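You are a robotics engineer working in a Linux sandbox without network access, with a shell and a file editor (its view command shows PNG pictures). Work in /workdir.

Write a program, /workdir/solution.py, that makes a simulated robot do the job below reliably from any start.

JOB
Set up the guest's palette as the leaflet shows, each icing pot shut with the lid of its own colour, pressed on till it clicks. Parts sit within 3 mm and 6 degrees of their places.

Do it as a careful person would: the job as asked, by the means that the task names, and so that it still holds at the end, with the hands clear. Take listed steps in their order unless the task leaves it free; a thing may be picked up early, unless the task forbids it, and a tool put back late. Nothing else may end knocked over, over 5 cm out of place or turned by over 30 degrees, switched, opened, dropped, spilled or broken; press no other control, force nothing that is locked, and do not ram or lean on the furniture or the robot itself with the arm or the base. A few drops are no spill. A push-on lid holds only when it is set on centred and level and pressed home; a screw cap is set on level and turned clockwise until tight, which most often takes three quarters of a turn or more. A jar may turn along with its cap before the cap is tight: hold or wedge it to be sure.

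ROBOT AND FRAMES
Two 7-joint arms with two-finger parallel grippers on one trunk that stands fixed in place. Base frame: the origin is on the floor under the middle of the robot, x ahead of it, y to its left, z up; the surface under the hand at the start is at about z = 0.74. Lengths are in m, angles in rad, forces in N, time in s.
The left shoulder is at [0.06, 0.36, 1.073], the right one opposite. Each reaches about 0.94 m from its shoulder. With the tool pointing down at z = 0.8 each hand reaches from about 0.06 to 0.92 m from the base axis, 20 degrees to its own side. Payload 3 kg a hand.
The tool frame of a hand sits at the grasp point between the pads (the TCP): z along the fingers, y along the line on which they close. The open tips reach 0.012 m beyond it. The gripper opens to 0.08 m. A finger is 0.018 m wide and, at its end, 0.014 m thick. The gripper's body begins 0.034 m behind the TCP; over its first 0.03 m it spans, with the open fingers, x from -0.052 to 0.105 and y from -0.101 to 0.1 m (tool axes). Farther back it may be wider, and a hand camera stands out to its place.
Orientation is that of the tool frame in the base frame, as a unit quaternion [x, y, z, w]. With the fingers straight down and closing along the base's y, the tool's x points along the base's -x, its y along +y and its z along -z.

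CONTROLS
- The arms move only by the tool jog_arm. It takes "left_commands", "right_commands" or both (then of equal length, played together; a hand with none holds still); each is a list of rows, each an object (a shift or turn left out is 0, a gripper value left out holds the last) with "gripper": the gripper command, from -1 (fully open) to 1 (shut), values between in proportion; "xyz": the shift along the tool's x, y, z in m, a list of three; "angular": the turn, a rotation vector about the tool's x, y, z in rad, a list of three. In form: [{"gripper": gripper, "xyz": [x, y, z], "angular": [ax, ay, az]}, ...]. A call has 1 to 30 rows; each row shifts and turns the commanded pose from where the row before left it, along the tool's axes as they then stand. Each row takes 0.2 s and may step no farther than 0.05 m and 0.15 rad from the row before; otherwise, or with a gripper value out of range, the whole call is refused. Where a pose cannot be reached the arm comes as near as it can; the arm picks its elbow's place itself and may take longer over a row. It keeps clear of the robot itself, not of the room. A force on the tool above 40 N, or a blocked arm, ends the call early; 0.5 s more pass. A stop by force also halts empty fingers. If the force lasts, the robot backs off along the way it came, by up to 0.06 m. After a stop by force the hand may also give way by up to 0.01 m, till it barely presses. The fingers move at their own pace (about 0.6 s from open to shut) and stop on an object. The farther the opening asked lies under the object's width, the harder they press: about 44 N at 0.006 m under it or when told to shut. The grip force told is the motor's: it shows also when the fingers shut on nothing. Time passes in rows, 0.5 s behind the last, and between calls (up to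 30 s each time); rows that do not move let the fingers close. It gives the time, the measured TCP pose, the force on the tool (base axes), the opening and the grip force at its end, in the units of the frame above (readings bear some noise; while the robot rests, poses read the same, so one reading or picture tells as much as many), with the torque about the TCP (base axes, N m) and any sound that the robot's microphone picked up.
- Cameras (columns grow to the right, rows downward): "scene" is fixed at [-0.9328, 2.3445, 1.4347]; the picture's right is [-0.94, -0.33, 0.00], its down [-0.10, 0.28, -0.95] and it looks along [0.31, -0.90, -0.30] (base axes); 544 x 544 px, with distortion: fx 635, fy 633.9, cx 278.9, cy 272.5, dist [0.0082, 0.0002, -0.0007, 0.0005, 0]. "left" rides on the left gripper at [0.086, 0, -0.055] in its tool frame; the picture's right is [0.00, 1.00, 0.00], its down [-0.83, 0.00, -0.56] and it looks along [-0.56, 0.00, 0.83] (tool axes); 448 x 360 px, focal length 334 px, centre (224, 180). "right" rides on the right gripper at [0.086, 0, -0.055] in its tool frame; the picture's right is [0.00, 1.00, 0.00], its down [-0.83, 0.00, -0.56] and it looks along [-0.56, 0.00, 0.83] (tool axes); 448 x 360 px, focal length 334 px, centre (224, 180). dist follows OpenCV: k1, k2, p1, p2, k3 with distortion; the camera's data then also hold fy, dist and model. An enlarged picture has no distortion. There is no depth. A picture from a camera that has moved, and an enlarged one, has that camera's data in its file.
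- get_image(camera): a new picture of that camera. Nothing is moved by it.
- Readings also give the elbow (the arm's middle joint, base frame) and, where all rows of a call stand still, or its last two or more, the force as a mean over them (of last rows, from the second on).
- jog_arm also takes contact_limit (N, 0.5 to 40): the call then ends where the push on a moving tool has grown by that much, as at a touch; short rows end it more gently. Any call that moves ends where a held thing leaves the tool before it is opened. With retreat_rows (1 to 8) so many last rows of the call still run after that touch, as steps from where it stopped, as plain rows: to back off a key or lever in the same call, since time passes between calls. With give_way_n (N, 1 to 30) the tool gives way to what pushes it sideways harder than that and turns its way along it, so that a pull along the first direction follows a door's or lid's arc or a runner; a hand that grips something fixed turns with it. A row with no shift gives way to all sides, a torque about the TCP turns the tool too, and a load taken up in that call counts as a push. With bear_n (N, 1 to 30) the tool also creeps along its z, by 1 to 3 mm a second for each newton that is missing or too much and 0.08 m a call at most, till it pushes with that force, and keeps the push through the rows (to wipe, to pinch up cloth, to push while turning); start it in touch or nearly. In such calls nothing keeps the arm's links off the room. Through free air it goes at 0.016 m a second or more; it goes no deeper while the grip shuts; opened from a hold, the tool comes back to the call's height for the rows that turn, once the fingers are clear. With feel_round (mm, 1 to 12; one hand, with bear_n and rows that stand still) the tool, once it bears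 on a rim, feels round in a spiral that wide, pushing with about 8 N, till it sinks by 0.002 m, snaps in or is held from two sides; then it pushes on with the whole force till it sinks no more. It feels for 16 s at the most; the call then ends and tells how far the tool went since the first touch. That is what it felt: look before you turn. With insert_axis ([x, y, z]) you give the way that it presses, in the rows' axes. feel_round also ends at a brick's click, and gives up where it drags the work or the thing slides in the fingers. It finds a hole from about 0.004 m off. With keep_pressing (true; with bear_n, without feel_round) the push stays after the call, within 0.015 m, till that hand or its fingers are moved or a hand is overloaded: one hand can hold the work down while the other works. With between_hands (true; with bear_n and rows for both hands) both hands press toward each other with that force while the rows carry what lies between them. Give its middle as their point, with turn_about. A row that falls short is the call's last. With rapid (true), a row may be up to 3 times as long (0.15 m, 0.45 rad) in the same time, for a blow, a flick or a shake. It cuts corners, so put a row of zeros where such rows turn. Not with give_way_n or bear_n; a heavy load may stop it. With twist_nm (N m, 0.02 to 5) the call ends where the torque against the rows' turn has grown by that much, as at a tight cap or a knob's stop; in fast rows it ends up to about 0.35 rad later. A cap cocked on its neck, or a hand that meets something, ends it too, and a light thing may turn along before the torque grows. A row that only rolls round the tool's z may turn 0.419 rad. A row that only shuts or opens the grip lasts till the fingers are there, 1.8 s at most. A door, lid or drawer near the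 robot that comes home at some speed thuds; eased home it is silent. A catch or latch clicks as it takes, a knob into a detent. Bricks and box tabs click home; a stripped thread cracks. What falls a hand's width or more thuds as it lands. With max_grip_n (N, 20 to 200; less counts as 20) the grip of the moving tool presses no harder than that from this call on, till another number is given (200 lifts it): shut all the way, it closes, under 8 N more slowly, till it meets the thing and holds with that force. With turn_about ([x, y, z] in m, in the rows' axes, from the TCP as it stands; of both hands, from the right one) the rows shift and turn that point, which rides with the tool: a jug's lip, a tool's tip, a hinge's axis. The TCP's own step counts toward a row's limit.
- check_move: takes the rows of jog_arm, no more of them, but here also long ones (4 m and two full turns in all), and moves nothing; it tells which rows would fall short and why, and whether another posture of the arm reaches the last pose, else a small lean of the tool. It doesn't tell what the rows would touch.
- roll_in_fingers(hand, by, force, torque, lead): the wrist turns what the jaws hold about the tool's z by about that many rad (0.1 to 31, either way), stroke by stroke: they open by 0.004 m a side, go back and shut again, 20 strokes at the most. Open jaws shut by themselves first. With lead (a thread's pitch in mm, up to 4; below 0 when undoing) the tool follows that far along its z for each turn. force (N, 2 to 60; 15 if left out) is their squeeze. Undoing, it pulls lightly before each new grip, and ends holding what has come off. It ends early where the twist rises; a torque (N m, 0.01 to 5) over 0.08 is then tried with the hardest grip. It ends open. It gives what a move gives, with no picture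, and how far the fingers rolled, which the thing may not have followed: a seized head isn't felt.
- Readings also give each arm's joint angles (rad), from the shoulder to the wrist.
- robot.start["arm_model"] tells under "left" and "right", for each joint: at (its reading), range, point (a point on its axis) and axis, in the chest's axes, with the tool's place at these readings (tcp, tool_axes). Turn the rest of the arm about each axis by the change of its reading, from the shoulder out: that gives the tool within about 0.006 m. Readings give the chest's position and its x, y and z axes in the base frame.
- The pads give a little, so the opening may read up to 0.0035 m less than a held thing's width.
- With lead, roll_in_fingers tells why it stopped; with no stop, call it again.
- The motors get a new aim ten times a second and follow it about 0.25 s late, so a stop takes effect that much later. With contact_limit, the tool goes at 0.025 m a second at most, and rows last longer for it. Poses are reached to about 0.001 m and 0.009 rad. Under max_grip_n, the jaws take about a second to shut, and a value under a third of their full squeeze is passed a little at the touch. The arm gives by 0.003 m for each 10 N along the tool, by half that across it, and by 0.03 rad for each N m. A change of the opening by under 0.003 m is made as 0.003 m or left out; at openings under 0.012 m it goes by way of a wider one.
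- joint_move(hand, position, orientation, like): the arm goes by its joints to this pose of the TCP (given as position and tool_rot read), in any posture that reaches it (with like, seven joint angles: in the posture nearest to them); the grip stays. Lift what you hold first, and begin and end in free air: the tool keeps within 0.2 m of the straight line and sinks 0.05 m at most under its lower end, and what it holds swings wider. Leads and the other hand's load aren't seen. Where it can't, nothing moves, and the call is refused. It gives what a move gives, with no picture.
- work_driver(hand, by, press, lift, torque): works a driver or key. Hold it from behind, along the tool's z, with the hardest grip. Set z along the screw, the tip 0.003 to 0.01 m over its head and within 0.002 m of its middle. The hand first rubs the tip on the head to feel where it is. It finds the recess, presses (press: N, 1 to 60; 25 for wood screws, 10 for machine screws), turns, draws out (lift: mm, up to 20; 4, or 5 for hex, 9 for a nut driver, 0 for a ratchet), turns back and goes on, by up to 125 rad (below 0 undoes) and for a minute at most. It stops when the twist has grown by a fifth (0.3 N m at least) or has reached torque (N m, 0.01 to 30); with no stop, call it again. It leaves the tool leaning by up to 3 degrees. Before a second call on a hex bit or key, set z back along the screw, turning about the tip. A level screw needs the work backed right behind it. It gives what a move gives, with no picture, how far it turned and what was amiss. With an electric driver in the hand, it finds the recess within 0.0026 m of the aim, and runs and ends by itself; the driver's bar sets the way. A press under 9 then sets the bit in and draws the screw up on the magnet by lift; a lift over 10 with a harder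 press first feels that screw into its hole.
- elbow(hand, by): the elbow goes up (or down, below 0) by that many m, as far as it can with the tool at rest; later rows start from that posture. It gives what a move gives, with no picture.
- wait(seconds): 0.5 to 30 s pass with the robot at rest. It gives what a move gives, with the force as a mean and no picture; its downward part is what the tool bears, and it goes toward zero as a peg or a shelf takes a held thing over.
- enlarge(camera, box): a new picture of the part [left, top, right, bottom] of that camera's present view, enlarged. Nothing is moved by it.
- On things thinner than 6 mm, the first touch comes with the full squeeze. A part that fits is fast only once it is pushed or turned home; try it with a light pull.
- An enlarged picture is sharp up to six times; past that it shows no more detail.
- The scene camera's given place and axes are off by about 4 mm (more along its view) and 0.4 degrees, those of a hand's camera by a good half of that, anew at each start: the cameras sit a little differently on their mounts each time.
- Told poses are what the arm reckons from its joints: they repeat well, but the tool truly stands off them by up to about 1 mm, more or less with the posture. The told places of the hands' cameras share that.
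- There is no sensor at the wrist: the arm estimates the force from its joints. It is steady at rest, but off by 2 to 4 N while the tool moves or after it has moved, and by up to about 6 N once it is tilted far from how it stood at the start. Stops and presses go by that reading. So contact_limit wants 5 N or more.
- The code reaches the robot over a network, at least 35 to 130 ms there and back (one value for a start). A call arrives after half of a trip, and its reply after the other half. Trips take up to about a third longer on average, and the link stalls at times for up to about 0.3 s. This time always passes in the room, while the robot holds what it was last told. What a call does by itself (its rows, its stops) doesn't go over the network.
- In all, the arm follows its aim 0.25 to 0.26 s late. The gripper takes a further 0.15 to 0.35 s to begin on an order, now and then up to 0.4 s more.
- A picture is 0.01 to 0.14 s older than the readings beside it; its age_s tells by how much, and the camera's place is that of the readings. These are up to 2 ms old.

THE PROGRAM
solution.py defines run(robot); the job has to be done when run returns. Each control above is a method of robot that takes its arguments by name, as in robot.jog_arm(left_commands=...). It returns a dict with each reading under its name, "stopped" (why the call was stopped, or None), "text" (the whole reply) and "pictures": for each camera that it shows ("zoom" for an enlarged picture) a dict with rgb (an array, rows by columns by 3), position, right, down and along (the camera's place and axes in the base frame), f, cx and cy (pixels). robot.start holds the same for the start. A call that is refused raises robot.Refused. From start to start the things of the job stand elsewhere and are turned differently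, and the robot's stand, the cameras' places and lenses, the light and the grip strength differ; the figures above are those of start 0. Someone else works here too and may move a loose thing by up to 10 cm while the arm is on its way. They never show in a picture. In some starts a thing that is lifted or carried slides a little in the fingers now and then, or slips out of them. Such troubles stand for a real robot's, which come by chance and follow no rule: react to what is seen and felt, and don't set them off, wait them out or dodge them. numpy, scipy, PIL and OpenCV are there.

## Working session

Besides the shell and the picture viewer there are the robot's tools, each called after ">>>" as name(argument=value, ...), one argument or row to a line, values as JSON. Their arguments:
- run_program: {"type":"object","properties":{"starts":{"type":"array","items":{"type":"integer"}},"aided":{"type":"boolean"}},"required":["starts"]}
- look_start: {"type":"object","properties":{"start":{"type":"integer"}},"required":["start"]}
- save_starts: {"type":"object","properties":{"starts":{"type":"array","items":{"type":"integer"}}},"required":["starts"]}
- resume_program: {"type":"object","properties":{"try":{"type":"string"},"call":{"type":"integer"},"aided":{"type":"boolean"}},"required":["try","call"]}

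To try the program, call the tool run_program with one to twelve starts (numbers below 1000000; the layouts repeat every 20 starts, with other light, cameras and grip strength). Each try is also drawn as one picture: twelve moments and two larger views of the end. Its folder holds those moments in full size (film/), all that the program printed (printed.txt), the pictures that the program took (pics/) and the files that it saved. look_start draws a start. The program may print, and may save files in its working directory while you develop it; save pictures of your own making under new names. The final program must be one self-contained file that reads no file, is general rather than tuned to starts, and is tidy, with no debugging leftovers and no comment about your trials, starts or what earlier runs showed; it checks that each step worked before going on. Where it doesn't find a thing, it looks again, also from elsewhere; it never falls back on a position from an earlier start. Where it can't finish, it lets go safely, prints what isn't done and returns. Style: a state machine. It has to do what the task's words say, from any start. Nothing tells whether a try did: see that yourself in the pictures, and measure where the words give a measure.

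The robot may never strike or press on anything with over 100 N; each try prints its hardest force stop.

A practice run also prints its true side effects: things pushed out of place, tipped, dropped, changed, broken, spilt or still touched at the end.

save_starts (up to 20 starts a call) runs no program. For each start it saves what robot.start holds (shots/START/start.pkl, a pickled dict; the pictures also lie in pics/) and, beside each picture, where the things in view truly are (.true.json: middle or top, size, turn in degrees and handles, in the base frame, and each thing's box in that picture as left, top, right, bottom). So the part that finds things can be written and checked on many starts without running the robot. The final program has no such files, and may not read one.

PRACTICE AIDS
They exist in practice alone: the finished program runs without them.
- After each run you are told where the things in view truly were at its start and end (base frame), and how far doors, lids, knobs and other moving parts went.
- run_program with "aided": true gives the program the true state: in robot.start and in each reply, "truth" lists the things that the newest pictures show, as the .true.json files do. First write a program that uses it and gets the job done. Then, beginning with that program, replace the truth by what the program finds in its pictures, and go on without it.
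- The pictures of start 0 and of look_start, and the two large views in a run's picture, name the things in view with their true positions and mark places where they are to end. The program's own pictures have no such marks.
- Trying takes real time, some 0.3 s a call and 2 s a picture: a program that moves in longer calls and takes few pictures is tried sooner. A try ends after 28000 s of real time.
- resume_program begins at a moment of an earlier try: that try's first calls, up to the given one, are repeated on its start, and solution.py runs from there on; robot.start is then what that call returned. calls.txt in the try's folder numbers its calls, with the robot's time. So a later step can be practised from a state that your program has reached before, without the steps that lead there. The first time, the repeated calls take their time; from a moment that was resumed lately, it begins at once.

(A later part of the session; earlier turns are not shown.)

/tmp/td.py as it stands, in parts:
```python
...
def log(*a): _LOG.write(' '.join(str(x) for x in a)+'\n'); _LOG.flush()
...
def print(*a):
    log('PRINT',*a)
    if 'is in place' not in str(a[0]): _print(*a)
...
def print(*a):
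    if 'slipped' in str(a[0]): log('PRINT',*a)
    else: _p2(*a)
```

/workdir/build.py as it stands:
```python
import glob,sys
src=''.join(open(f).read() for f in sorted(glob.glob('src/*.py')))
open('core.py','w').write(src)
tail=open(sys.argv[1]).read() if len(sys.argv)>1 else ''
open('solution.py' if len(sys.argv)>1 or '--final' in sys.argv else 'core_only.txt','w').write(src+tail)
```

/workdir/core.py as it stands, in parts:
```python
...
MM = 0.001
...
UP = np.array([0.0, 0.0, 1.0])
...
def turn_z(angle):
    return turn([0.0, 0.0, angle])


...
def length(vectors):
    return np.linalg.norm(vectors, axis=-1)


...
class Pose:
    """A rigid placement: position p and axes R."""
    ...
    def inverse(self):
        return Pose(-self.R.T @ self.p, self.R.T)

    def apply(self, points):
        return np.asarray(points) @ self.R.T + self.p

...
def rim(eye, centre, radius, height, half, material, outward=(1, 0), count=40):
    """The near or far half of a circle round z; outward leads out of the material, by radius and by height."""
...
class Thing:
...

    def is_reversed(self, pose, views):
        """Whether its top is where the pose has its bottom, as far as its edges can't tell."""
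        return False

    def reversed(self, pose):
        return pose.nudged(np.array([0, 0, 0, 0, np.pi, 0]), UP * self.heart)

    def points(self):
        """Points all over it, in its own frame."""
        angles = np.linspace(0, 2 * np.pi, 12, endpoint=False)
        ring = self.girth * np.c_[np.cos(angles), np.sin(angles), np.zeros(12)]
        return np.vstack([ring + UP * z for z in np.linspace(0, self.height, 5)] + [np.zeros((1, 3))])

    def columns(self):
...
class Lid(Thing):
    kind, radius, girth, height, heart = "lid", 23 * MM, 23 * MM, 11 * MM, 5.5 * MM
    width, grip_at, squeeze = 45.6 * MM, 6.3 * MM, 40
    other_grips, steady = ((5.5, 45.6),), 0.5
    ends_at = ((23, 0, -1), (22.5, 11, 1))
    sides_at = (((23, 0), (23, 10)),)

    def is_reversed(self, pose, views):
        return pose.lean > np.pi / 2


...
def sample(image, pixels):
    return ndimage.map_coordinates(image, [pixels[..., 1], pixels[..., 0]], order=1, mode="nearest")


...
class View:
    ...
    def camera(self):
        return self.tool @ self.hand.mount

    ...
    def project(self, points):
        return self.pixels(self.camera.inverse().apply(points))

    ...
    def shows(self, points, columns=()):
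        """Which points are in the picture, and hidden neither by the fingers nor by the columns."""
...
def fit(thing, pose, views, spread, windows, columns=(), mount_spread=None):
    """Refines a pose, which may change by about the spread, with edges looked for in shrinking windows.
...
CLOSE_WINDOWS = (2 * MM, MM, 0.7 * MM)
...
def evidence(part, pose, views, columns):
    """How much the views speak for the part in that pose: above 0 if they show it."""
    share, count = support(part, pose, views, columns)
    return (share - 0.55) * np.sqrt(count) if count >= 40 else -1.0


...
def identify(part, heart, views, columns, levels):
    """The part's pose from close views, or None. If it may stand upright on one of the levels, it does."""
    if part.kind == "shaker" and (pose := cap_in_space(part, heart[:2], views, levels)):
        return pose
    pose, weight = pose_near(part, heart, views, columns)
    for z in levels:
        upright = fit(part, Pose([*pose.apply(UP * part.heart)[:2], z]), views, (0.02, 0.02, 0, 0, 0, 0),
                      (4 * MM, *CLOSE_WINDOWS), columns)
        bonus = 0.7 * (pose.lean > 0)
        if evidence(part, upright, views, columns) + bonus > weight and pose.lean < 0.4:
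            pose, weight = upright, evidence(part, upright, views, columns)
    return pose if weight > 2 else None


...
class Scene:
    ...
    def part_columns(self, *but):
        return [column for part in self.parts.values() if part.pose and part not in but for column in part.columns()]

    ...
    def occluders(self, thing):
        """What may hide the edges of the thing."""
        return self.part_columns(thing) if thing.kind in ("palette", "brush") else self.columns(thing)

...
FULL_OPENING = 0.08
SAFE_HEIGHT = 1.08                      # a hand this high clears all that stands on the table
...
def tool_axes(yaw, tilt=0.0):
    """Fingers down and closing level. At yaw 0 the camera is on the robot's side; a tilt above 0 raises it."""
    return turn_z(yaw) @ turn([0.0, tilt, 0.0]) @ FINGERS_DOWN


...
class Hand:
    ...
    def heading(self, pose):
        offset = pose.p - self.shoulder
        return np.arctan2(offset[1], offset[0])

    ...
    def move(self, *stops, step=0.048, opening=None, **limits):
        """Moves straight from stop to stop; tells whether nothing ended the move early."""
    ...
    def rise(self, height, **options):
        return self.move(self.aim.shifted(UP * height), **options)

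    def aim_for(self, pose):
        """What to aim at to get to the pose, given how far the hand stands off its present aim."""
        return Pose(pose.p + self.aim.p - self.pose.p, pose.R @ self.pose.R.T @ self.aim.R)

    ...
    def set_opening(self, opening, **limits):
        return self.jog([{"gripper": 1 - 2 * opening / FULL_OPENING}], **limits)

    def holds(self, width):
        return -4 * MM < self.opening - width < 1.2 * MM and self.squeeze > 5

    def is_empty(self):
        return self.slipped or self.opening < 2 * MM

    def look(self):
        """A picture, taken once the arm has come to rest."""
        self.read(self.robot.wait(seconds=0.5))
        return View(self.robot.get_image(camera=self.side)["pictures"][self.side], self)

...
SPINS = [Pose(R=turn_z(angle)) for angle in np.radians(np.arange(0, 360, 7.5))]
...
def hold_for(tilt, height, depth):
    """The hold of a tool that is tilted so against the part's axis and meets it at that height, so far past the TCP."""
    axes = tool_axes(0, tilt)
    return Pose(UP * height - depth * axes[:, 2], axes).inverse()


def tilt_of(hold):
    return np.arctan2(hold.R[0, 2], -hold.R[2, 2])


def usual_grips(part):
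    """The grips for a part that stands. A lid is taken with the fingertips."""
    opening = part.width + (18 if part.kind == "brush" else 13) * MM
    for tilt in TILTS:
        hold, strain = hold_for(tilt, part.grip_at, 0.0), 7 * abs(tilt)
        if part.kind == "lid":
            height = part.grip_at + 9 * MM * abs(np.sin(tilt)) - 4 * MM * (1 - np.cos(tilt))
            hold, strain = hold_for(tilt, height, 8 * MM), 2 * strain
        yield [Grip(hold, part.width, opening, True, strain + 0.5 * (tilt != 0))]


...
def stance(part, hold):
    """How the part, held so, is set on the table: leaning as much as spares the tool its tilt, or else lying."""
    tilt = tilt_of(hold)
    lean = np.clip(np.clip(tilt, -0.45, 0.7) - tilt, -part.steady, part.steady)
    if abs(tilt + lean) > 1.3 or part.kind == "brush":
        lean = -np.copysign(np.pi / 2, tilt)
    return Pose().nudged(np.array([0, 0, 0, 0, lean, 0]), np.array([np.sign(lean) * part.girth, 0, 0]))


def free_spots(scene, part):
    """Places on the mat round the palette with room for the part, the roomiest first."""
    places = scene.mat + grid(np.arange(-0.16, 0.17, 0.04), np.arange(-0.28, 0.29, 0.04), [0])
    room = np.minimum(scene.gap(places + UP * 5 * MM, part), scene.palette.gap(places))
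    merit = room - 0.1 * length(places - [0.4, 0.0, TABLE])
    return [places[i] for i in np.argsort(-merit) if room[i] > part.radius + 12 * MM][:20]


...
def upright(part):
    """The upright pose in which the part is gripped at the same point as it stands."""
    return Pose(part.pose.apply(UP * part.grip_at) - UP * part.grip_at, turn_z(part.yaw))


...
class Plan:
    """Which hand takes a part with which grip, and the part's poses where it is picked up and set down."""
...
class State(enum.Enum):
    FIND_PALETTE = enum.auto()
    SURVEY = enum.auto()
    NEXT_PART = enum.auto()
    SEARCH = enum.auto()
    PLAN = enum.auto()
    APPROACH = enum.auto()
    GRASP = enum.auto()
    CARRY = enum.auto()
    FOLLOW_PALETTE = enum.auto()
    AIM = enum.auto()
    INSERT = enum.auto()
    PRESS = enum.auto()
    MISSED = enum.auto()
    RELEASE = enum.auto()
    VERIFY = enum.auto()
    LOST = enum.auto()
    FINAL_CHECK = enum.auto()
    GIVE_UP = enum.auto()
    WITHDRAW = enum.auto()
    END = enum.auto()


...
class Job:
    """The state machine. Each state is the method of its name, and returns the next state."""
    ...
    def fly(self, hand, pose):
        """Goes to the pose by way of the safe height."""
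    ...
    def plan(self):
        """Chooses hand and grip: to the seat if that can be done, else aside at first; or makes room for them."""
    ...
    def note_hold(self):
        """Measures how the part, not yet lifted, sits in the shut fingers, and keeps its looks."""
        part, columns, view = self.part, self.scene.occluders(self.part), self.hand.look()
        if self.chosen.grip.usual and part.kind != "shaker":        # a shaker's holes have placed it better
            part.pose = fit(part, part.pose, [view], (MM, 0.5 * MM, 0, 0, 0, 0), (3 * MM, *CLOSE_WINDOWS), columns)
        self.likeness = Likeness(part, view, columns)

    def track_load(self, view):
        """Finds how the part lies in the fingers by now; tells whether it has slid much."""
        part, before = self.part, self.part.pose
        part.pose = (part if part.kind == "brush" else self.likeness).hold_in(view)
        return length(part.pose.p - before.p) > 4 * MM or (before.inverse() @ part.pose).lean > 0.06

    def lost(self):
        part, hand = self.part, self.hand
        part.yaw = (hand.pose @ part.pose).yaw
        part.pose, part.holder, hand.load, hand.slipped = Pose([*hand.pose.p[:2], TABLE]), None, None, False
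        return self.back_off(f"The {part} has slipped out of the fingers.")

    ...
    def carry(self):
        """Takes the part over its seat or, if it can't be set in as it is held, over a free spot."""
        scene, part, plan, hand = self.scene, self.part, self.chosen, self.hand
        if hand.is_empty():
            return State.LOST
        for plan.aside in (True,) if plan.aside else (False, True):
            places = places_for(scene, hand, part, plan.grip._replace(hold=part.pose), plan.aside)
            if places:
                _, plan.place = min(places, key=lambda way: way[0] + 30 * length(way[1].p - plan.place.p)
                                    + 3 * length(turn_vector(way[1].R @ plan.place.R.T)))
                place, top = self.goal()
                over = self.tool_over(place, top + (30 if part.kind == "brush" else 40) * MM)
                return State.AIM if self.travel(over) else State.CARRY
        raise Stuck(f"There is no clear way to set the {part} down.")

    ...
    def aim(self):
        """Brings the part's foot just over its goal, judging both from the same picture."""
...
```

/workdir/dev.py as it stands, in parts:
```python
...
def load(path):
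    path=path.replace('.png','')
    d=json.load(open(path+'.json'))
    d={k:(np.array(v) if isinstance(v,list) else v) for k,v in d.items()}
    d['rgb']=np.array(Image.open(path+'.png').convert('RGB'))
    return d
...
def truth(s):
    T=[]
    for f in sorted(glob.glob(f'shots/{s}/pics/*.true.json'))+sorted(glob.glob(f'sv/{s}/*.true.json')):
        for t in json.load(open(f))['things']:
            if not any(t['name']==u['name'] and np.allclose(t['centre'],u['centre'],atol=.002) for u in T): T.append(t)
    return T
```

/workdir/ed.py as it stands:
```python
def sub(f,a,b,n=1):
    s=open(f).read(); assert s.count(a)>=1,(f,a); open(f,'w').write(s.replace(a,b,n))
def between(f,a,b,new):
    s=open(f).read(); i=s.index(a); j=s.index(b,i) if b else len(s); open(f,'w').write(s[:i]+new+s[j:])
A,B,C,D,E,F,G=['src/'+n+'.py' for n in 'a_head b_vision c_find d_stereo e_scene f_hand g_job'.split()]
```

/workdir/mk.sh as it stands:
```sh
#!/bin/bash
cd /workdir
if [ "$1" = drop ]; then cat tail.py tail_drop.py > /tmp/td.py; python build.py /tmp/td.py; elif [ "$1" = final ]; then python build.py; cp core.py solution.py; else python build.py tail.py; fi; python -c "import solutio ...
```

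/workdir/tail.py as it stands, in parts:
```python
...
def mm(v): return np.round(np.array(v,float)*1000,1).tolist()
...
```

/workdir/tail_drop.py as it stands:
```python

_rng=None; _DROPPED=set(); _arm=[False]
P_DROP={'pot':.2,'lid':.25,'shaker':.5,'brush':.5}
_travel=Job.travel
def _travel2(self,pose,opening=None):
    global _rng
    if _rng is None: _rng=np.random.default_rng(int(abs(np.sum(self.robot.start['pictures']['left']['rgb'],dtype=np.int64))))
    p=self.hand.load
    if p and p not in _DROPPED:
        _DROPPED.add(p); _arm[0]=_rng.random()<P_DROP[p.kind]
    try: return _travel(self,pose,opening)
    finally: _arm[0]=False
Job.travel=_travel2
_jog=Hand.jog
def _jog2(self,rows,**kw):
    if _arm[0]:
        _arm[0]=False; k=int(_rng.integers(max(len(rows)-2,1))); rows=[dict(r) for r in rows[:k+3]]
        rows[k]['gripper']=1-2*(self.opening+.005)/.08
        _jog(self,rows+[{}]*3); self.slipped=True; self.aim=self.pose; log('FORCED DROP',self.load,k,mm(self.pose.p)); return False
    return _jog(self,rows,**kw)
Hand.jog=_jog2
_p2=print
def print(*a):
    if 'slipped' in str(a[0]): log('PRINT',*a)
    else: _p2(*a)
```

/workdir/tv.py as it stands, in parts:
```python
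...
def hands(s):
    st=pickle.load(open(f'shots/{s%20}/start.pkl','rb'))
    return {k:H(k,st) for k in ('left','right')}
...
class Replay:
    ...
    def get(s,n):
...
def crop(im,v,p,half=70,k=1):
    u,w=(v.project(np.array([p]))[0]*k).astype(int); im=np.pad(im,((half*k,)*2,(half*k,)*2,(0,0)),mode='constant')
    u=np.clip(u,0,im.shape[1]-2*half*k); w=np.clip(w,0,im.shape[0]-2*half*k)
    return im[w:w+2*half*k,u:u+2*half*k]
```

```bash
cd /workdir; python sm.py 026 | cut -c1-420; awk '/plan orange lid/,0' runs/026_start54/log.txt | cut -c1-170 | grep -v '^\[.*\(next_part\)' | head -50
```

```text
== 026_start50
#243 teal pot SLIP; z0 e0.7 t0.0/0; P(l c3 rel0 seat)  => OK 70s
#380 orange lid SLIP; z7 e0.8 t19.6/19; P(r c5 rel0 aside0) P(r c0 rel0 seat)  => OK 108s
#591 white shaker SLIP; z0 e0.4 t0.0/0; P(l c2 rel0 seat)  => OK 73s
#651 black shaker SLIP; z0 e0.7 t0.0/0; P(l c0 rel0 seat)  => OK 71s
== 026_start51
#230 orange pot SLIP; z4 e1.6 t0.0/0; P(r c3 rel0 seat)  => OK 69s
#290 purple pot SLIP; z2 e2.1 t5.8/6; P(r c1 rel-10 aside0) P(r c3 rel0 seat)  => OK 115s
== 026_start52
#167 pink pot SLIP; z37 e0.6 t121.3/115; P(r c18 rel120 aside90) z21 e0.5 t92.4/90; P(r c5 rel80 aside29) P(r c3 rel0 seat)  => OK 181s
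#285 yellow pot SLIP; z3 e0.4 t8.6/9; P(r c1 rel10 aside0) P(r c3 rel0 seat)  => OK 115s
#432 teal lid SLIP; z0 e0.5 t0.0/0; P(r c0 rel0 seat)  => OK 73s
#593 pink lid SLIP; z13 e0.3 t18.7/24; P(r c8 rel20 aside0) P(r c0 rel0 seat)  => OK 104s
#678 yellow lid SLIP; z0 e0.5 t0.0/0; P(r c0 rel0 seat)  => OK 74s
#772 black shaker SLIP; z16 e0.8 t92.4/89; P(l c9 rel80 aside11) P(l c0 rel0 seat) P(l c0 rel0 seat)  => OK 120s
#883 blue brush SLIP; z4 e1.0 t1.2/0; P(r c0 rel0 seat)  => OK 53s
== 026_start53
#467 white shaker SLIP; z0 e1.3 t0.0/0; P(l c0 rel0 seat) z31 e1.2 t103.3/103; P(r c17 rel80 aside11) P(r c0 rel0 seat) P(r c0 rel0 seat)  => OK 179s
#587 black shaker SLIP; z0 e0.7 t0.0/0; P(r c0 rel0 seat)  => OK 72s
#649 red brush SLIP; z4 e0.9 t0.5/0; P(r c2 rel-12 seat) SLID  => OK 57s
== 026_start54
#340 orange lid SLIP; z4 e2.0 t0.0/175; P(r c3 rel0 aside0) P(r c0 rel0 seat) m m m m m P(r c0 rel0 seat) m m m m m P(r c0 rel0 seat) m Too many tries at CARRY for the orange lid.; Not done: orange lid, purple lid, green lid, pink lid, yellow lid, white shaker, black shaker, red brush, blue brush.;  => END
== 026_start55
#188 yellow pot SLIP; z4 e1.6 t0.0/0; P(l c4 rel0 seat)  => OK 67s
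#314 teal lid SLIP; z24 e53.5 t70.5/0; NOPLAN teal lid.; P(l c3 rel0 aside0) purple lid SLIP; z0 e0.9 t0.0/0; NOPLAN teal lid.; P(l c2 rel0 aside0) z24 e105.5 t70.5/0; z24 e105.4 t70.3/0; NOPLAN teal lid.; P(r c25 rel-40 aside14) fingers didn't get round the teal lid.; z25 e104.5 t70.6/0; NOPLAN teal lid.; P(r c40 rel-40 aside14) fingers didn't get round the teal lid.; z24 e104.4 t70.5/0; NOPLAN teal lid.; Too many t
[327 446s 687r] plan orange lid right
  plan right cost 0.23 tilt 0 yaw 38 75 lean 0 0 at [340.7, 48.8, 740.0] aside False grip [0.0, 0.0, 14.3] open 0.013
[328 446s 688r] approach orange lid right
  seen err [-0.3, 0.4, 0.5] tilt 0.0/0
[331 450s 692r] grasp orange lid right
  hold#338 by [-0.2, 0.3, 0.0] w 0.0456 f 32.2 err [-0.6, -0.6, -0.5] tilt 0.5/0
[339 458s 705r] carry orange lid right
FORCED DROP orange lid 6 [442.0, -39.9, 829.4]
[340 462s 710r] carry orange lid right
[340 462s 710r] lost orange lid right
PRINT The orange lid has slipped out of the fingers.
[341 463s 711r] search orange lid right
  pal#346 True seatmove [0.1, 0.6] sup 0.72/332 err [-0.7, 0.0, 0.0] tilt 0.0/0 
  found [390.1, -1.2, 743.5] err [0.1, -0.2, 2.0] tilt 0.0/175
[365 504s 762r] plan orange lid right
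  plan right cost 2.99 tilt 0 yaw 7 22 lean 0 0 at [390.1, -1.2, 743.5] aside [360.0, 6.4, 740.0] grip [0.0, 0.0, 14.0] open 0.011
[366 504s 770r] approach orange lid right
  seen err [-0.6, -0.1, 2.2] tilt 0.3/175
[369 513s 775r] grasp orange lid right
  hold#374 by [0.0, 0.0, 0.0] w 0.0453 f 31.5 err [-0.6, -0.3, 1.2] tilt 0.4/175
[375 521s 786r] carry orange lid right
[376 523s 791r] aim orange lid right
  load#378 kept by [0.0, 0.0, 0.0] 0.0deg kin err [-1.0, -0.4, 0.9] tilt 0.3/176 err [-1.0, -0.4, 0.9] tilt 0.3/176
  pal#378 False seatmove [0.0, 0.0] sup 0.89/19 err [-0.7, 0.0, 0.0] tilt 0.0/0 miss [-82.6, 45.3, 11.1]
[379 526s 799r] insert orange lid right
  STOP 380 jog_arm {'contact_limit': 7} stopped in row 8 (right hand): the force on the tool changed by as much as was asked; the commanded pose now lies on the row's lin
  left 2.7 F [1.8, 0.0, -2.9] w 0.0453
[380 529s 803r] release orange lid right
[382 531s 806r] plan orange lid right
  plan right cost 0.31 tilt 0 yaw 22 75 lean 0 0 at [360.0, 6.4, 740.0] aside False grip [0.0, 0.0, 14.3] open 0.013
[383 531s 808r] approach orange lid right
  seen err [-0.1, -0.2, 0.5] tilt 0.0/180
[386 535s 811r] grasp orange lid right
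  hold#393 by [0.3, 0.2, 0.0] w 0.0453 f 32.2 err [0.2, -0.2, -0.5] tilt 0.3/180
[394 544s 825r] carry orange lid right
[395 546s 831r] aim orange lid right
  load#397 kept by [0.0, 0.0, 0.0] 0.0deg kin err [-0.6, 1.3, 0.2] tilt 0.4/179 err [-0.6, 1.3, 0.2] tilt 0.4/179
  pal#397 True seatmove [-0.3, -0.0] sup 0.85/132 err [-1.0, 0.1, 0.0] tilt 0.0/0 miss [-0.9, 0.1, 48.4]
[399 552s 840r] press orange lid right
  left 8.0 F [-1.8, -3.9, 9.1] w 0.0453
  prof MISSED 11.1:-2 8.8:-3 8.3:-2 8.1:2 8.1:5 8.0:9
[404 556s 849r] missed orange lid right
[405 557s 851r] carry orange lid right
[406 558s 853r] aim orange lid right
  load#408 kept by [0.0, 0.0, 0.0] 0.0deg kin err [0.0, 0.4, -0.2] tilt 0.1/180 err [0.0, 0.4, -0.2] tilt 0.1/180
  pal#408 True seatmove [0.2, -0.2] sup 0.90/131 err [-0.7, -0.2, 0.0] tilt 0.0/0 miss [-0.6, 0.4, 48.0]
[410 563s 863r] press orange lid right
  left 7.9 F [-1.1, -1.6, 7.3] w 0.0453
  prof MISSED 10.7:-2 9.4:-3 8.3:-3 8.1:2 8.0:4 7.9:7
[415 567s 871r] missed orange lid right
```

```bash
cd /workdir && awk '/plan teal lid/,0' runs/026_start55/log.txt | cut -c1-170 | grep -v '^\[.*\(next_part\)' | head -40
```

```text
[301 412s 664r] plan teal lid left
  plan left cost 0.14 tilt 0 yaw -68 -68 lean 0 0 at [333.4, -125.4, 740.0] aside False grip [0.0, 0.0, 14.3] open 0.013
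[302 412s 665r] approach teal lid left
  seen err [-66.2, 79.5, 0.5] tilt 0.0/0
[305 417s 669r] grasp teal lid left
  hold#312 by [-0.3, -0.3, 0.0] w 0.0452 f 34.5 err [-66.7, 79.5, 0.5] tilt 0.3/0
[313 426s 683r] carry teal lid left
FORCED DROP teal lid 5 [437.6, 20.9, 832.0]
[314 429s 688r] carry teal lid left
[314 429s 688r] lost teal lid left
PRINT The teal lid has slipped out of the fingers.
[315 430s 690r] search teal lid left
  pal#320 True seatmove [0.1, -0.2] sup 0.66/337 err [-1.1, -0.0, 0.0] tilt 0.0/0 
  found [421.7, -26.5, 764.4] err [53.5, -12.4, 21.3] tilt 70.5/0
[339 466s 732r] plan teal lid left
PRINT No hand has a clear way to take the teal lid.
  plan left cost 2.59 tilt 0 yaw -15 -45 lean 0 0 at [364.8, -10.2, 740.0] aside [359.4, 81.8, 740.0] grip [0.0, 0.0, 14.3] open 0.013
[340 466s 738r] approach purple lid left
  seen err [-0.9, -0.4, 0.5] tilt 0.0/0
[343 475s 743r] grasp purple lid left
  hold#350 by [-0.1, -0.3, 0.0] w 0.0452 f 34.3 err [-1.2, 0.2, -0.5] tilt 0.2/0
[351 484s 757r] carry purple lid left
FORCED DROP purple lid 2 [361.3, 47.6, 825.2]
[352 487s 760r] carry purple lid left
[352 487s 760r] lost purple lid left
PRINT The purple lid has slipped out of the fingers.
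[353 488s 762r] search purple lid left
  pal#358 True seatmove [-0.3, -0.1] sup 0.69/311 err [-1.3, -0.1, 0.0] tilt 0.0/0 
  found [361.6, 2.1, 740.0] err [-0.4, -0.9, 0.5] tilt 0.0/0
[377 526s 810r] plan teal lid left
PRINT No hand has a clear way to take the teal lid.
  plan left cost 1.79 tilt 0 yaw -41 -45 lean 0 0 at [361.6, 2.1, 740.0] aside [359.4, 81.8, 740.0] grip [0.0, 0.0, 14.3] open 0.013
[378 526s 816r] approach purple lid left
  seen err [-0.9, -1.1, 0.5] tilt 0.0/0
[381 535s 823r] grasp purple lid left
  hold#388 by [-0.5, -0.3, 0.0] w 0.0452 f 34.5 err [-0.3, 0.3, -0.5] tilt 0.3/0
[389 545s 837r] carry purple lid left
[390 546s 842r] aim purple lid left
  load#392 kept by [0.0, 0.0, 0.0] 0.0deg kin err [-0.2, -0.8, 0.2] tilt 0.1/0 err [-0.2, -0.8, 0.2] tilt 0.1/0
  pal#392 False seatmove [0.0, 0.0] sup 0.41/17 err [-1.3, -0.1, 0.0] tilt 0.0/0 miss [-111.4, 178.2, 11.4]
```

```bash
cd /workdir && cat > t_ud.py <<'EOF'
from tv import *
R=Replay('026_start54'); ims=[]
for n in R.V:
    if n in (330,) or 350<n<387:
        v,sc,p=R.get(n)
        t=[t for t in (v.truth['things'] if isinstance(v.truth,dict) else v.truth) if t['name']=='pot lid' and (t['tilt']>100 or n==330 and abs(t['centre'][1]-.048)<.01)]
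        if t and not p.holder:
            im=cv2.resize(crop(v.rgb,v,t[0]['centre'],75),(300,300)); cv2.putText(im,str(n),(3,20),0,.7,(255,0,0),2); ims.append(im)
R=Replay('026_start55')
for n in R.V:
    if 330<n<340:
        v,sc,p=R.get(n); im=cv2.resize(crop(v.rgb,v,[.43,-.02,.765],75),(300,300)); cv2.putText(im,'55:'+str(n),(3,20),0,.7,(255,0,0),2); ims.append(im)
while len(ims)%5: ims.append(np.zeros_like(ims[0]))
cv2.imwrite('v/a.png',np.vstack([np.hstack(ims[i:i+5]) for i in range(0,len(ims),5)])[...,::-1])
EOF
python t_ud.py
```

```text
(no output)
```

View /workdir/v/a.png

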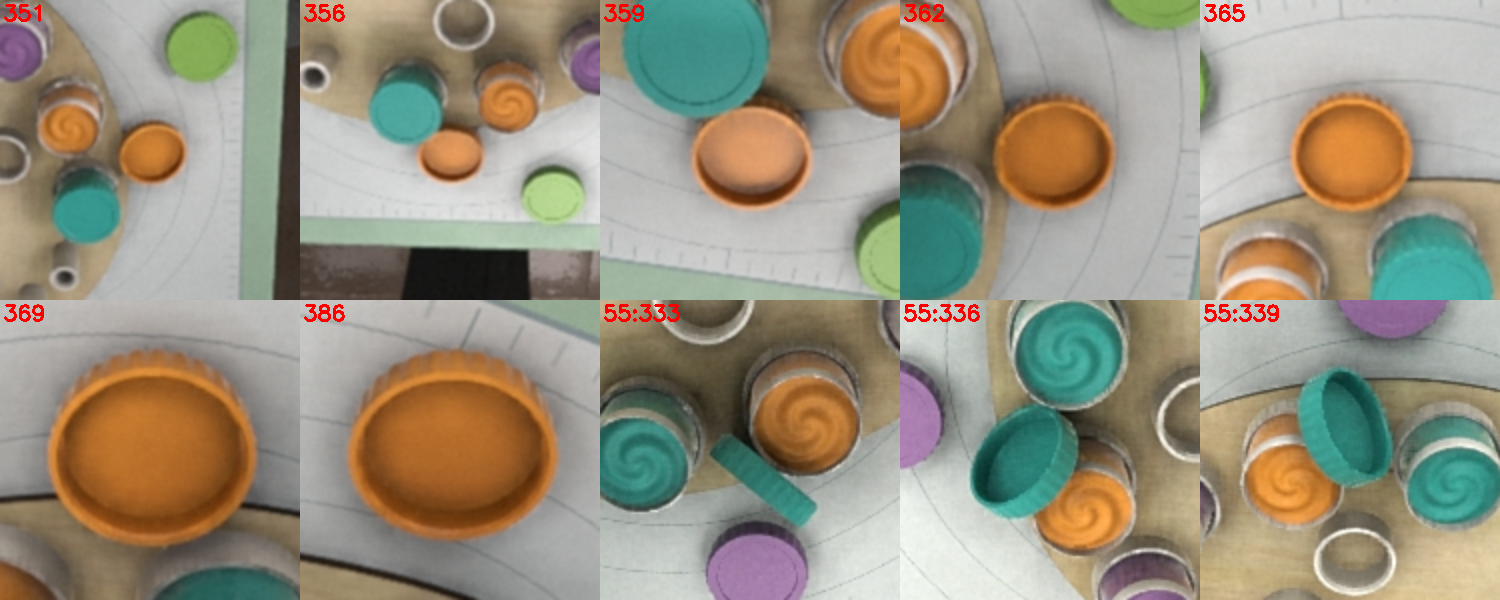

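```bash
cd /workdir && cat > t_ud.py <<'EOF'
from tv import *
import pickle
def things(v): return v.truth['things'] if isinstance(v.truth,dict) else v.truth
def shade(pose,view,cols):
    eye=pose.inverse().apply(view.camera.p)
    ang=np.arctan2(-eye[1],-eye[0])+np.linspace(-.9,.9,15)
    z=.011*(eye[2]>0)
    ring=lambda r: pose.apply(np.c_[r*np.cos(ang),r*np.sin(ang),np.full(15,z)])
    if not view.shows(np.vstack([ring(.019),ring(.006)]),cols).all(): return None
    prof=np.array([np.median(sample(view.light,view.project(ring(r*MM)))) for r in range(2,24)])
    return prof,np.degrees(np.arccos(abs(eye[2])/length(eye))),length(eye)
out=[]
for d in sorted(glob.glob('runs/02[1356]_start*'))[::2]+['runs/026_start54']:
    R=Replay(d[5:]); ns=list(R.V)
    use=[n for n in ns if R.V[n]['part'] and R.V[n]['part'][0]=='lid' and not R.V[n]['parts'][R.V[n]['part']][1]]
    for n in use[::2] if '54' not in d else use:
        v,sc,p=R.get(n)
        if not p.pose or not v.truth: continue
        t=[t for t in things(v) if t['name']=='pot lid' and length(np.array(t['centre'][:2])-p.pose.p[:2])<.006 and t['centre'][2]<.75]
        if not t: continue
        pose=fit(p,Pose([*t[0]['centre'][:2],t[0]['centre'][2]-.0055]),[v],(.002,.002,0,0,0,0),CLOSE_WINDOWS,sc.occluders(p))
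        s=shade(pose,v,sc.part_columns(p))
        if s: out.append((d[5:],n,p.colour,t[0]['tilt'],*s))
pickle.dump(out,open('ud.pkl','wb'))
for up in (0,1):
    P=np.array([o[4]/o[4][3:9].mean() for o in out if (o[3]>90)==up]); print(up,len(P)); print(P.mean(0)[8:]); print(P.min(0)[8:]); print(P.max(0)[8:])
    print(np.sort(P[:,15:18].mean(1))[[0,1,2,-3,-2,-1]])
EOF
python t_ud.py; grep -l "tilt [0-9.]*/1[3-8][0-9]" runs/*/log.txt
```

```text
0 127
[0.99 0.99 0.99 0.99 0.98 0.97 0.96 0.95 0.96 0.96 0.97 0.98 1.01 1.04]
[0.95 0.95 0.94 0.93 0.93 0.92 0.86 0.81 0.85 0.89 0.9  0.9  0.76 0.63]
[1.02 1.03 1.03 1.04 1.06 1.04 1.03 1.08 1.07 1.04 1.05 1.22 1.66 1.75]
[0.87 0.88 0.88 1.03 1.04 1.05]
1 20
[0.9  0.87 0.84 0.82 0.79 0.78 0.76 0.77 0.86 1.02 1.14 1.21 1.21 1.17]
[0.82 0.82 0.78 0.68 0.61 0.54 0.43 0.37 0.39 0.43 0.56 0.83 0.97 0.86]
[0.96 0.93 0.91 0.89 0.93 0.95 0.99 1.04 1.24 1.47 1.53 1.56 1.51 1.43]
[0.4  0.4  0.56 1.22 1.24 1.24]
runs/020_start28/log.txt
runs/026_start54/log.txt
```

```bash
cd /workdir && python - <<'EOF'
import pickle,numpy as np
np.set_printoptions(precision=2,suppress=True,linewidth=170)
out=pickle.load(open('ud.pkl','rb'))
def f(p):
    p=np.log(p[6:20]); s=np.convolve(p,[.5,.5],'valid'); return np.ptp(s)
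neg=sorted([(round(f(o[4]),2),o[0],o[1],o[2],round(o[5]),round(o[6],2)) for o in out if o[3]<90]); print(np.median([n[0] for n in neg]),neg[-8:])
for o in out:
    if o[3]>90: print(o[0],o[1],o[2],round(o[5]),round(o[6],2),round(f(o[4]),2),(o[4]/o[4][3:9].mean())[8:])
EOF
grep -n "tilt [0-9.]*/1[3-8][0-9]" runs/020_start28/log.txt | head -3; grep -n "found" runs/020_start28/log.txt | head
```

```text
0.06 [(np.float64(0.13), '021_start30', 230, 'orange', 44, np.float64(0.13)), (np.float64(0.13), '023_start45', 384, 'green', 26, np.float64(0.26)), (np.float64(0.13), '025_start110', 303, 'orange', 44, np.float64(0.12)), (np.float64(0.13), '025_start112', 338, 'purple', 35, np.float64(0.16)), (np.float64(0.13), '026_start52', 522, 'purple', 34, np.float64(0.16)), (np.float64(0.14), '021_start32', 253, 'purple', 34, np.float64(0.16)), (np.float64(0.16), '023_start43', 269, 'teal', 26, np.float64(0.16)), (np.float64(0.16), '023_start49', 328, 'purple', 34, np.float64(0.16))]
026_start54 359 orange 26 0.26 0.95 [0.91 0.86 0.78 0.68 0.61 0.54 0.43 0.37 0.39 0.43 0.56 0.83 1.04 1.11]
026_start54 362 orange 26 0.26 0.62 [0.96 0.93 0.91 0.89 0.86 0.78 0.66 0.53 0.53 0.62 0.83 1.07 1.17 1.22]
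026_start54 365 orange 26 0.26 0.3 [0.95 0.92 0.9  0.87 0.86 0.81 0.76 0.75 0.79 0.91 1.   1.03 0.97 0.86]
026_start54 369 orange 34 0.16 0.41 [0.95 0.91 0.87 0.82 0.78 0.71 0.68 0.7  0.74 0.8  0.98 1.1  1.07 0.99]
026_start54 386 orange 35 0.16 0.51 [0.9  0.85 0.81 0.76 0.69 0.7  0.72 0.75 0.84 1.03 1.15 1.15 1.15 1.1 ]
026_start54 389 orange 46 0.12 0.56 [0.85 0.84 0.85 0.87 0.9  0.92 0.98 1.03 1.2  1.42 1.49 1.46 1.45 1.43]
026_start54 459 orange 35 0.16 0.52 [0.9  0.85 0.81 0.76 0.71 0.71 0.75 0.79 0.87 1.08 1.19 1.22 1.18 1.13]
026_start54 462 orange 46 0.12 0.59 [0.84 0.84 0.84 0.89 0.93 0.95 0.99 1.04 1.19 1.42 1.53 1.51 1.46 1.35]
026_start54 532 orange 34 0.16 0.56 [0.89 0.83 0.8  0.75 0.68 0.67 0.7  0.76 0.85 1.06 1.18 1.2  1.15 1.12]
026_start54 535 orange 46 0.12 0.63 [0.82 0.82 0.83 0.86 0.9  0.95 0.96 1.01 1.24 1.47 1.52 1.56 1.51 1.43]
026_start54 359 orange 26 0.26 0.95 [0.91 0.86 0.78 0.68 0.61 0.54 0.43 0.37 0.39 0.43 0.56 0.83 1.04 1.11]
026_start54 362 orange 26 0.26 0.62 [0.96 0.93 0.91 0.89 0.86 0.78 0.66 0.53 0.53 0.62 0.83 1.07 1.17 1.22]
026_start54 365 orange 26 0.26 0.3 [0.95 0.92 0.9  0.87 0.86 0.81 0.76 0.75 0.79 0.91 1.   1.03 0.97 0.86]
026_start54 369 orange 34 0.16 0.41 [0.95 0.91 0.87 0.82 0.78 0.71 0.68 0.7  0.74 0.8  0.98 1.1  1.07 0.99]
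026_start54 386 orange 35 0.16 0.51 [0.9  0.85 0.81 0.76 0.69 0.7  0.72 0.75 0.84 1.03 1.15 1.15 1.15 1.1 ]
026_start54 389 orange 46 0.12 0.56 [0.85 0.84 0.85 0.87 0.9  0.92 0.98 1.03 1.2  1.42 1.49 1.46 1.45 1.43]
026_start54 459 orange 35 0.16 0.52 [0.9  0.85 0.81 0.76 0.71 0.71 0.75 0.79 0.87 1.08 1.19 1.22 1.18 1.13]
026_start54 462 orange 46 0.12 0.59 [0.84 0.84 0.84 0.89 0.93 0.95 0.99 1.04 1.19 1.42 1.53 1.51 1.46 1.35]
026_start54 532 orange 34 0.16 0.56 [0.89 0.83 0.8  0.75 0.68 0.67 0.7  0.76 0.85 1.06 1.18 1.2  1.15 1.12]
026_start54 535 orange 46 0.12 0.63 [0.82 0.82 0.83 0.86 0.9  0.95 0.96 1.01 1.24 1.47 1.52 1.56 1.51 1.43]
264:  found [461.8, -210.8, 741.6] err [0.9, -0.2, 2.0] tilt 11.7/180
269:  seen err [1.4, -0.2, 2.1] tilt 11.7/180
271:  hold#463 by [0.0, 0.0, 0.0] w 0.0451 f 31.2 err [1.4, -0.5, 1.2] tilt 11.6/180
18:  found [684.1, -69.4, 743.5] err [0.1, -0.4, 0.5] tilt 0.0/0
52:  found [416.8, 141.5, 740.0] err [0.8, -0.5, 0.0] tilt 0.0/0
84:  found [503.9, 197.8, 740.0] err [0.9, -0.2, 0.0] tilt 0.0/0
116:  found [467.1, -87.9, 740.0] err [0.1, -0.9, 0.0] tilt 0.0/0
148:  found [419.2, 60.1, 740.0] err [0.2, -0.9, 0.0] tilt 0.0/0
180:  found [425.1, -69.2, 740.0] err [0.1, -1.2, 0.0] tilt 0.0/0
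194:  found [427.4, -73.4, 740.0] err [0.4, -0.4, 0.0] tilt 0.0/0
264:  found [461.8, -210.8, 741.6] err [0.9, -0.2, 2.0] tilt 11.7/180
```

```bash
cd /workdir && cp -r src src_v5 && python - <<'EOF'
from ed import *
sub(B,"""    other_grips, steady = ((5.5, 45.6),), 0.5
""","""    other_grips, steady = ((5.5, 45.6),), 0.9
""")
sub(B,"""    def is_reversed(self, pose, views):
        return pose.lean > np.pi / 2
""","""    def is_reversed(self, pose, views):
        \"\"\"Its top is evenly lit, but on its open side the inner wall shades the way out to the rim.\"\"\"
        votes = []
        for view in views:
            eye = pose.inverse().apply(view.camera.p)
            if abs(eye[2]) > 0.5 * length(eye):
                angle = np.arctan2(-eye[1], -eye[0]) + np.linspace(-0.9, 0.9, 15)
                arcs = np.arange(8, 22)[:, None, None] * MM * np.c_[np.cos(angle), np.sin(angle), np.zeros(15)]
                light = np.median(sample(view.light, view.project(pose.apply(arcs + UP * self.height * (eye[2] > 0)))), 1)
                hollow = np.ptp(np.log(light[1:] + light[:-1] + 1)) > 0.25
                votes.append(hollow == (eye[2] > 0))
        return np.mean(votes) > 0.5 if votes else pose.lean > np.pi / 2
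""")
sub(C,'''    """The part's pose from close views, or None. If it may stand upright on one of the levels, it does."""''',
'''    """The part's pose from close views, or None. If it may stand on one of the levels, either way up, it does."""''')
sub(C,"""        upright = fit(part, Pose([*pose.apply(UP * part.heart)[:2], z]), views, (0.02, 0.02, 0, 0, 0, 0),
                      (4 * MM, *CLOSE_WINDOWS), columns)
        bonus = 0.7 * (pose.lean > 0)
        if evidence(part, upright, views, columns) + bonus > weight and pose.lean < 0.4:
            pose, weight = upright, evidence(part, upright, views, columns)
""","""        plumb = Pose([*pose.apply(UP * part.heart)[:2], z])
        plumb = fit(part, part.reversed(plumb) if pose.lean > np.pi / 2 else plumb, views, (0.02, 0.02, 0, 0, 0, 0),
                    (4 * MM, *CLOSE_WINDOWS), columns)
        askew = np.sin(pose.lean)
        if evidence(part, plumb, views, columns) + 0.7 * (askew > 1e-6) > weight and askew < 0.4:
            pose, weight = plumb, evidence(part, plumb, views, columns)
""")
sub(F,'''def usual_grips(part):''','''def is_upturned(hold):
    """Whether the hand holds the part from under its foot, so that only the other hand can set it upright."""
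    return abs(tilt_of(hold)) > 2.5


def usual_grips(part):''')
sub(F,"""    tilt = tilt_of(hold)
    lean = np.clip(np""","""    if is_upturned(hold):
        return part.reversed(Pose())
    tilt = tilt_of(hold)
    lean = np.clip(np""")
sub(G,"""    CARRY = enum.auto()
""","""    TURN_OVER = enum.auto()
    CARRY = enum.auto()
""")
sub(G,"""            return State.LOST
        for plan.aside in""","""            return State.LOST
        if is_upturned(part.pose):
            return State.TURN_OVER
        for plan.aside in""")
sub(G,'''    def lost(self):''','''    def turn_over(self):
        """The other hand takes the upturned part by its top, in the air, and is to set it aside."""
        part, giver, taker = self.part, self.hand, self.hands[self.hand is self.hands[0]]
        grip, back = next(usual_grips(part))[0], Pose(-UP * 0.08)
        meeting = Pose([0.45, 0.0, SAFE_HEIGHT], tool_axes(-giver.sign * np.pi / 2, -np.pi / 2) @ turn_z(np.pi / 4))
        if self.fly(giver, meeting) and not giver.is_empty():
            self.track_load(giver.look())
            grasp = min((giver.pose @ part.pose @ spin @ grip.hold.inverse() for spin in SPINS[12::24]),
                        key=lambda pose: pose.R[2, 0])
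            if self.fly(taker, grasp @ back) and taker.move(taker.aim_for(grasp), contact_limit=self.TOUCH):
                taker.set_opening(0.0, max_grip_n=part.squeeze)
            if taker.holds(grip.width):
                part.pose, part.holder, giver.load, taker.load = grip.hold, taker, None, part
            free = giver if taker.load else taker
            free.set_opening(FULL_OPENING)
            free.move(free.aim @ back)
            free.slipped = False
        self.use(part.holder)
        self.fly(self.hand, Pose(meeting.p, tool_axes(0)))
        if taker.load:
            self.chosen = Plan(0.0, taker, grip, None, Pose(self.scene.mat), aside=True)
            self.note_hold()
        return State.CARRY

    def lost(self):''')
EOF
cat > tail_flip.py <<'EOF'

# harness: one pot and its lid; the lid is first laid upside down by the two hands
_todo=[('pot','teal'),('lid','teal'),('pot','orange'),('lid','orange')]; _flipped=set()
def _next(self):
    self.part=next((self.scene.parts[k] for k in _todo if not self.scene.parts[k].seated),None)
    if not self.part: return State.WITHDRAW
    return State.PLAN if self.part.pose else State.SEARCH
Job.next_part=_next
_carry=Job.carry
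def _carry2(self):
    part=self.part
    if part.kind!='lid' or part in _flipped: return _carry(self)
    _flipped.add(part)
    giver,taker=self.hand,self.hands[self.hand is self.hands[0]]
    hold=hold_for(np.pi,.0055,.0085); back=Pose(-UP*.08)
    meeting=Pose([0.45,0.0,SAFE_HEIGHT],tool_axes(-giver.sign*np.pi/2,-np.pi/2)@turn_z(np.pi/4))
    log('H1',self.fly(giver,meeting),giver.joints)
    grasp=min((giver.pose@part.pose@spin@hold.inverse() for spin in SPINS[12::24]),key=lambda pose:pose.R[2,0])
    log('H2',self.fly(taker,grasp@back),taker.joints); taker.look()
    log('H3',taker.move(taker.aim_for(grasp),contact_limit=7),taker.force,mm(taker.pose.p-grasp.p))
    taker.set_opening(0.,max_grip_n=40); log('H4',taker.opening,taker.force,giver.force); taker.look()
    giver.set_opening(.08); giver.move(giver.aim@back); giver.slipped=False
    part.pose,part.holder,giver.load,taker.load=hold,taker,None,part
    self.use(taker); spot=free_spots(self.scene,part)[0]
    log('H5',self.fly(taker,Pose([*spot[:2],.8],tool_axes(taker.heading(Pose(spot))))))
    taker.rise(-.05,step=.01,contact_limit=6); taker.set_opening(.06); taker.slipped=True
    return State.LOST
Job.carry=_carry2
EOF
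sed -i 's|^if \[ "\$1" = drop \]; then cat tail.py tail_drop.py|if [ -f "tail_$1.py" ]; then cat tail.py tail_$1.py|' mk.sh; ./mk.sh flip; awk 'length>120{print FNR}' core.py
```

```text
253
```

>>> run_program(
  starts=[60,63],
  aided=true,
)

```text
start 60: the program ran to its end; ended at 626 s after 421 calls; force stops 0; side effects: none; picture: runs/027_start60/film.png
truly, at the start (base frame, m): welled palette middle [0.52, -0.045, 0.757], turned -90.0 degrees; icing pot middle [0.436, 0.236, 0.757], turned -123.0 degrees; icing pot middle [0.355, 0.088, 0.757], turned 142.0 degrees; icing pot middle [0.595, 0.231, 0.757], turned 158.0 degrees; icing pot middle [0.345, 0.249, 0.757], turned -151.0 degrees; icing pot middle [0.738, 0.235, 0.757], turned -167.0 degrees; icing pot middle [0.489, 0.148, 0.757], turned -167.0 degrees; sprinkle shaker middle [0.613, 0.162, 0.77], turned -140.0 degrees; sprinkle shaker middle [0.684, 0.153, 0.77], turned 131.0 degrees; round brush middle [0.615, -0.291, 0.813], turned -69.0 degrees; flat brush middle [0.634, -0.339, 0.806], turned -69.0 degrees; pot lid middle [0.353, 0.015, 0.745], turned 175.0 degrees; pot lid middle [0.52, -0.319, 0.745], turned -86.0 degrees; pot lid middle [0.463, -0.237, 0.745], turned 91.0 degrees; pot lid middle [0.397, -0.253, 0.745], turned -8.0 degrees; pot lid middle [0.361, -0.123, 0.745], turned -67.0 degrees
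truly, at the end (base frame, m): welled palette middle [0.521, -0.045, 0.757], turned -90.0 degrees; icing pot middle [0.436, 0.236, 0.757], turned -123.0 degrees; icing pot middle [0.355, 0.088, 0.757], turned 142.0 degrees; icing pot middle [0.595, 0.231, 0.757], turned 158.0 degrees; icing pot middle [0.345, 0.249, 0.757], turned -151.0 degrees; icing pot middle [0.439, -0.024, 0.76], turned -168.0 degrees; sprinkle shaker middle [0.613, 0.162, 0.77], turned -140.0 degrees; sprinkle shaker middle [0.684, 0.153, 0.77], turned 131.0 degrees; round brush middle [0.615, -0.291, 0.813], turned -69.0 degrees; flat brush middle [0.634, -0.339, 0.806], turned -69.0 degrees; pot lid middle [0.353, 0.015, 0.745], turned 175.0 degrees; pot lid middle [0.52, -0.319, 0.745], turned -86.0 degrees; pot lid middle [0.463, -0.237, 0.745], turned 91.0 degrees; pot lid middle [0.397, -0.253, 0.745], turned -8.0 degrees; pot lid middle [0.444, -0.087, 0.775], turned -52.0 degrees; pot lid middle [0.439, -0.024, 0.775], turned -110.0 degrees
The teal lid has slipped out of the fingers.
The orange lid has slipped out of the fingers.
Not done: green pot, pink pot, yellow pot, purple pot, purple lid, green lid, pink lid, yellow lid, white shaker, black shaker, red brush, blue brush.

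start 63: the program ran to its end; ended at 629 s after 417 calls; force stops 0; side effects: none; picture: runs/027_start63/film.png
truly, at the start (base frame, m): welled palette middle [0.585, -0.008, 0.757], turned 3.0 degrees; icing pot middle [0.724, 0.189, 0.757], turned -139.0 degrees; icing pot middle [0.369, -0.011, 0.757], turned 176.0 degrees; icing pot middle [0.574, 0.291, 0.757], turned 37.0 degrees; icing pot middle [0.43, 0.23, 0.757], turned 97.0 degrees; icing pot middle [0.418, 0.166, 0.757], turned 99.0 degrees; icing pot middle [0.648, 0.177, 0.757], turned -179.0 degrees; sprinkle shaker middle [0.585, 0.188, 0.77], turned 171.0 degrees; sprinkle shaker middle [0.734, 0.299, 0.77], turned -124.0 degrees; round brush middle [0.671, -0.211, 0.813], turned -92.0 degrees; flat brush middle [0.669, -0.263, 0.806], turned -92.0 degrees; pot lid middle [0.453, -0.181, 0.745], turned 90.0 degrees; pot lid middle [0.489, -0.274, 0.745], turned 14.0 degrees; pot lid middle [0.54, -0.176, 0.745], turned -84.0 degrees; pot lid middle [0.588, -0.288, 0.745], turned -63.0 degrees; pot lid middle [0.409, -0.285, 0.745], turned 135.0 degrees
truly, at the end (base frame, m): welled palette middle [0.585, -0.008, 0.757], turned 3.0 degrees; icing pot middle [0.724, 0.189, 0.757], turned -139.0 degrees; icing pot middle [0.365, -0.015, 0.757], turned 175.0 degrees; icing pot middle [0.574, 0.291, 0.757], turned 37.0 degrees; icing pot middle [0.43, 0.23, 0.757], turned 97.0 degrees; sprinkle shaker middle [0.585, 0.188, 0.77], turned 171.0 degrees; sprinkle shaker middle [0.734, 0.299, 0.77], turned -124.0 degrees; round brush middle [0.671, -0.211, 0.813], turned -92.0 degrees; flat brush middle [0.669, -0.263, 0.806], turned -92.0 degrees; pot lid middle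 [0.453, -0.181, 0.745], turned 90.0 degrees; pot lid middle [0.489, -0.274, 0.745], turned 14.0 degrees; pot lid middle [0.54, -0.176, 0.745], turned -84.0 degrees; pot lid middle [0.588, -0.288, 0.745], turned -63.0 degrees; pot lid middle [0.633, -0.084, 0.775], turned 64.0 degrees; pot lid middle [0.57, -0.092, 0.775], turned 160.0 degrees; roof biscuit middle [0.425, -0.461, 0.744], turned -88.0 degrees
The teal lid has slipped out of the fingers.
The orange lid has slipped out of the fingers.
Not done: green pot, pink pot, yellow pot, purple pot, purple lid, green lid, pink lid, yellow lid, white shaker, black shaker, red brush, blue brush.
```

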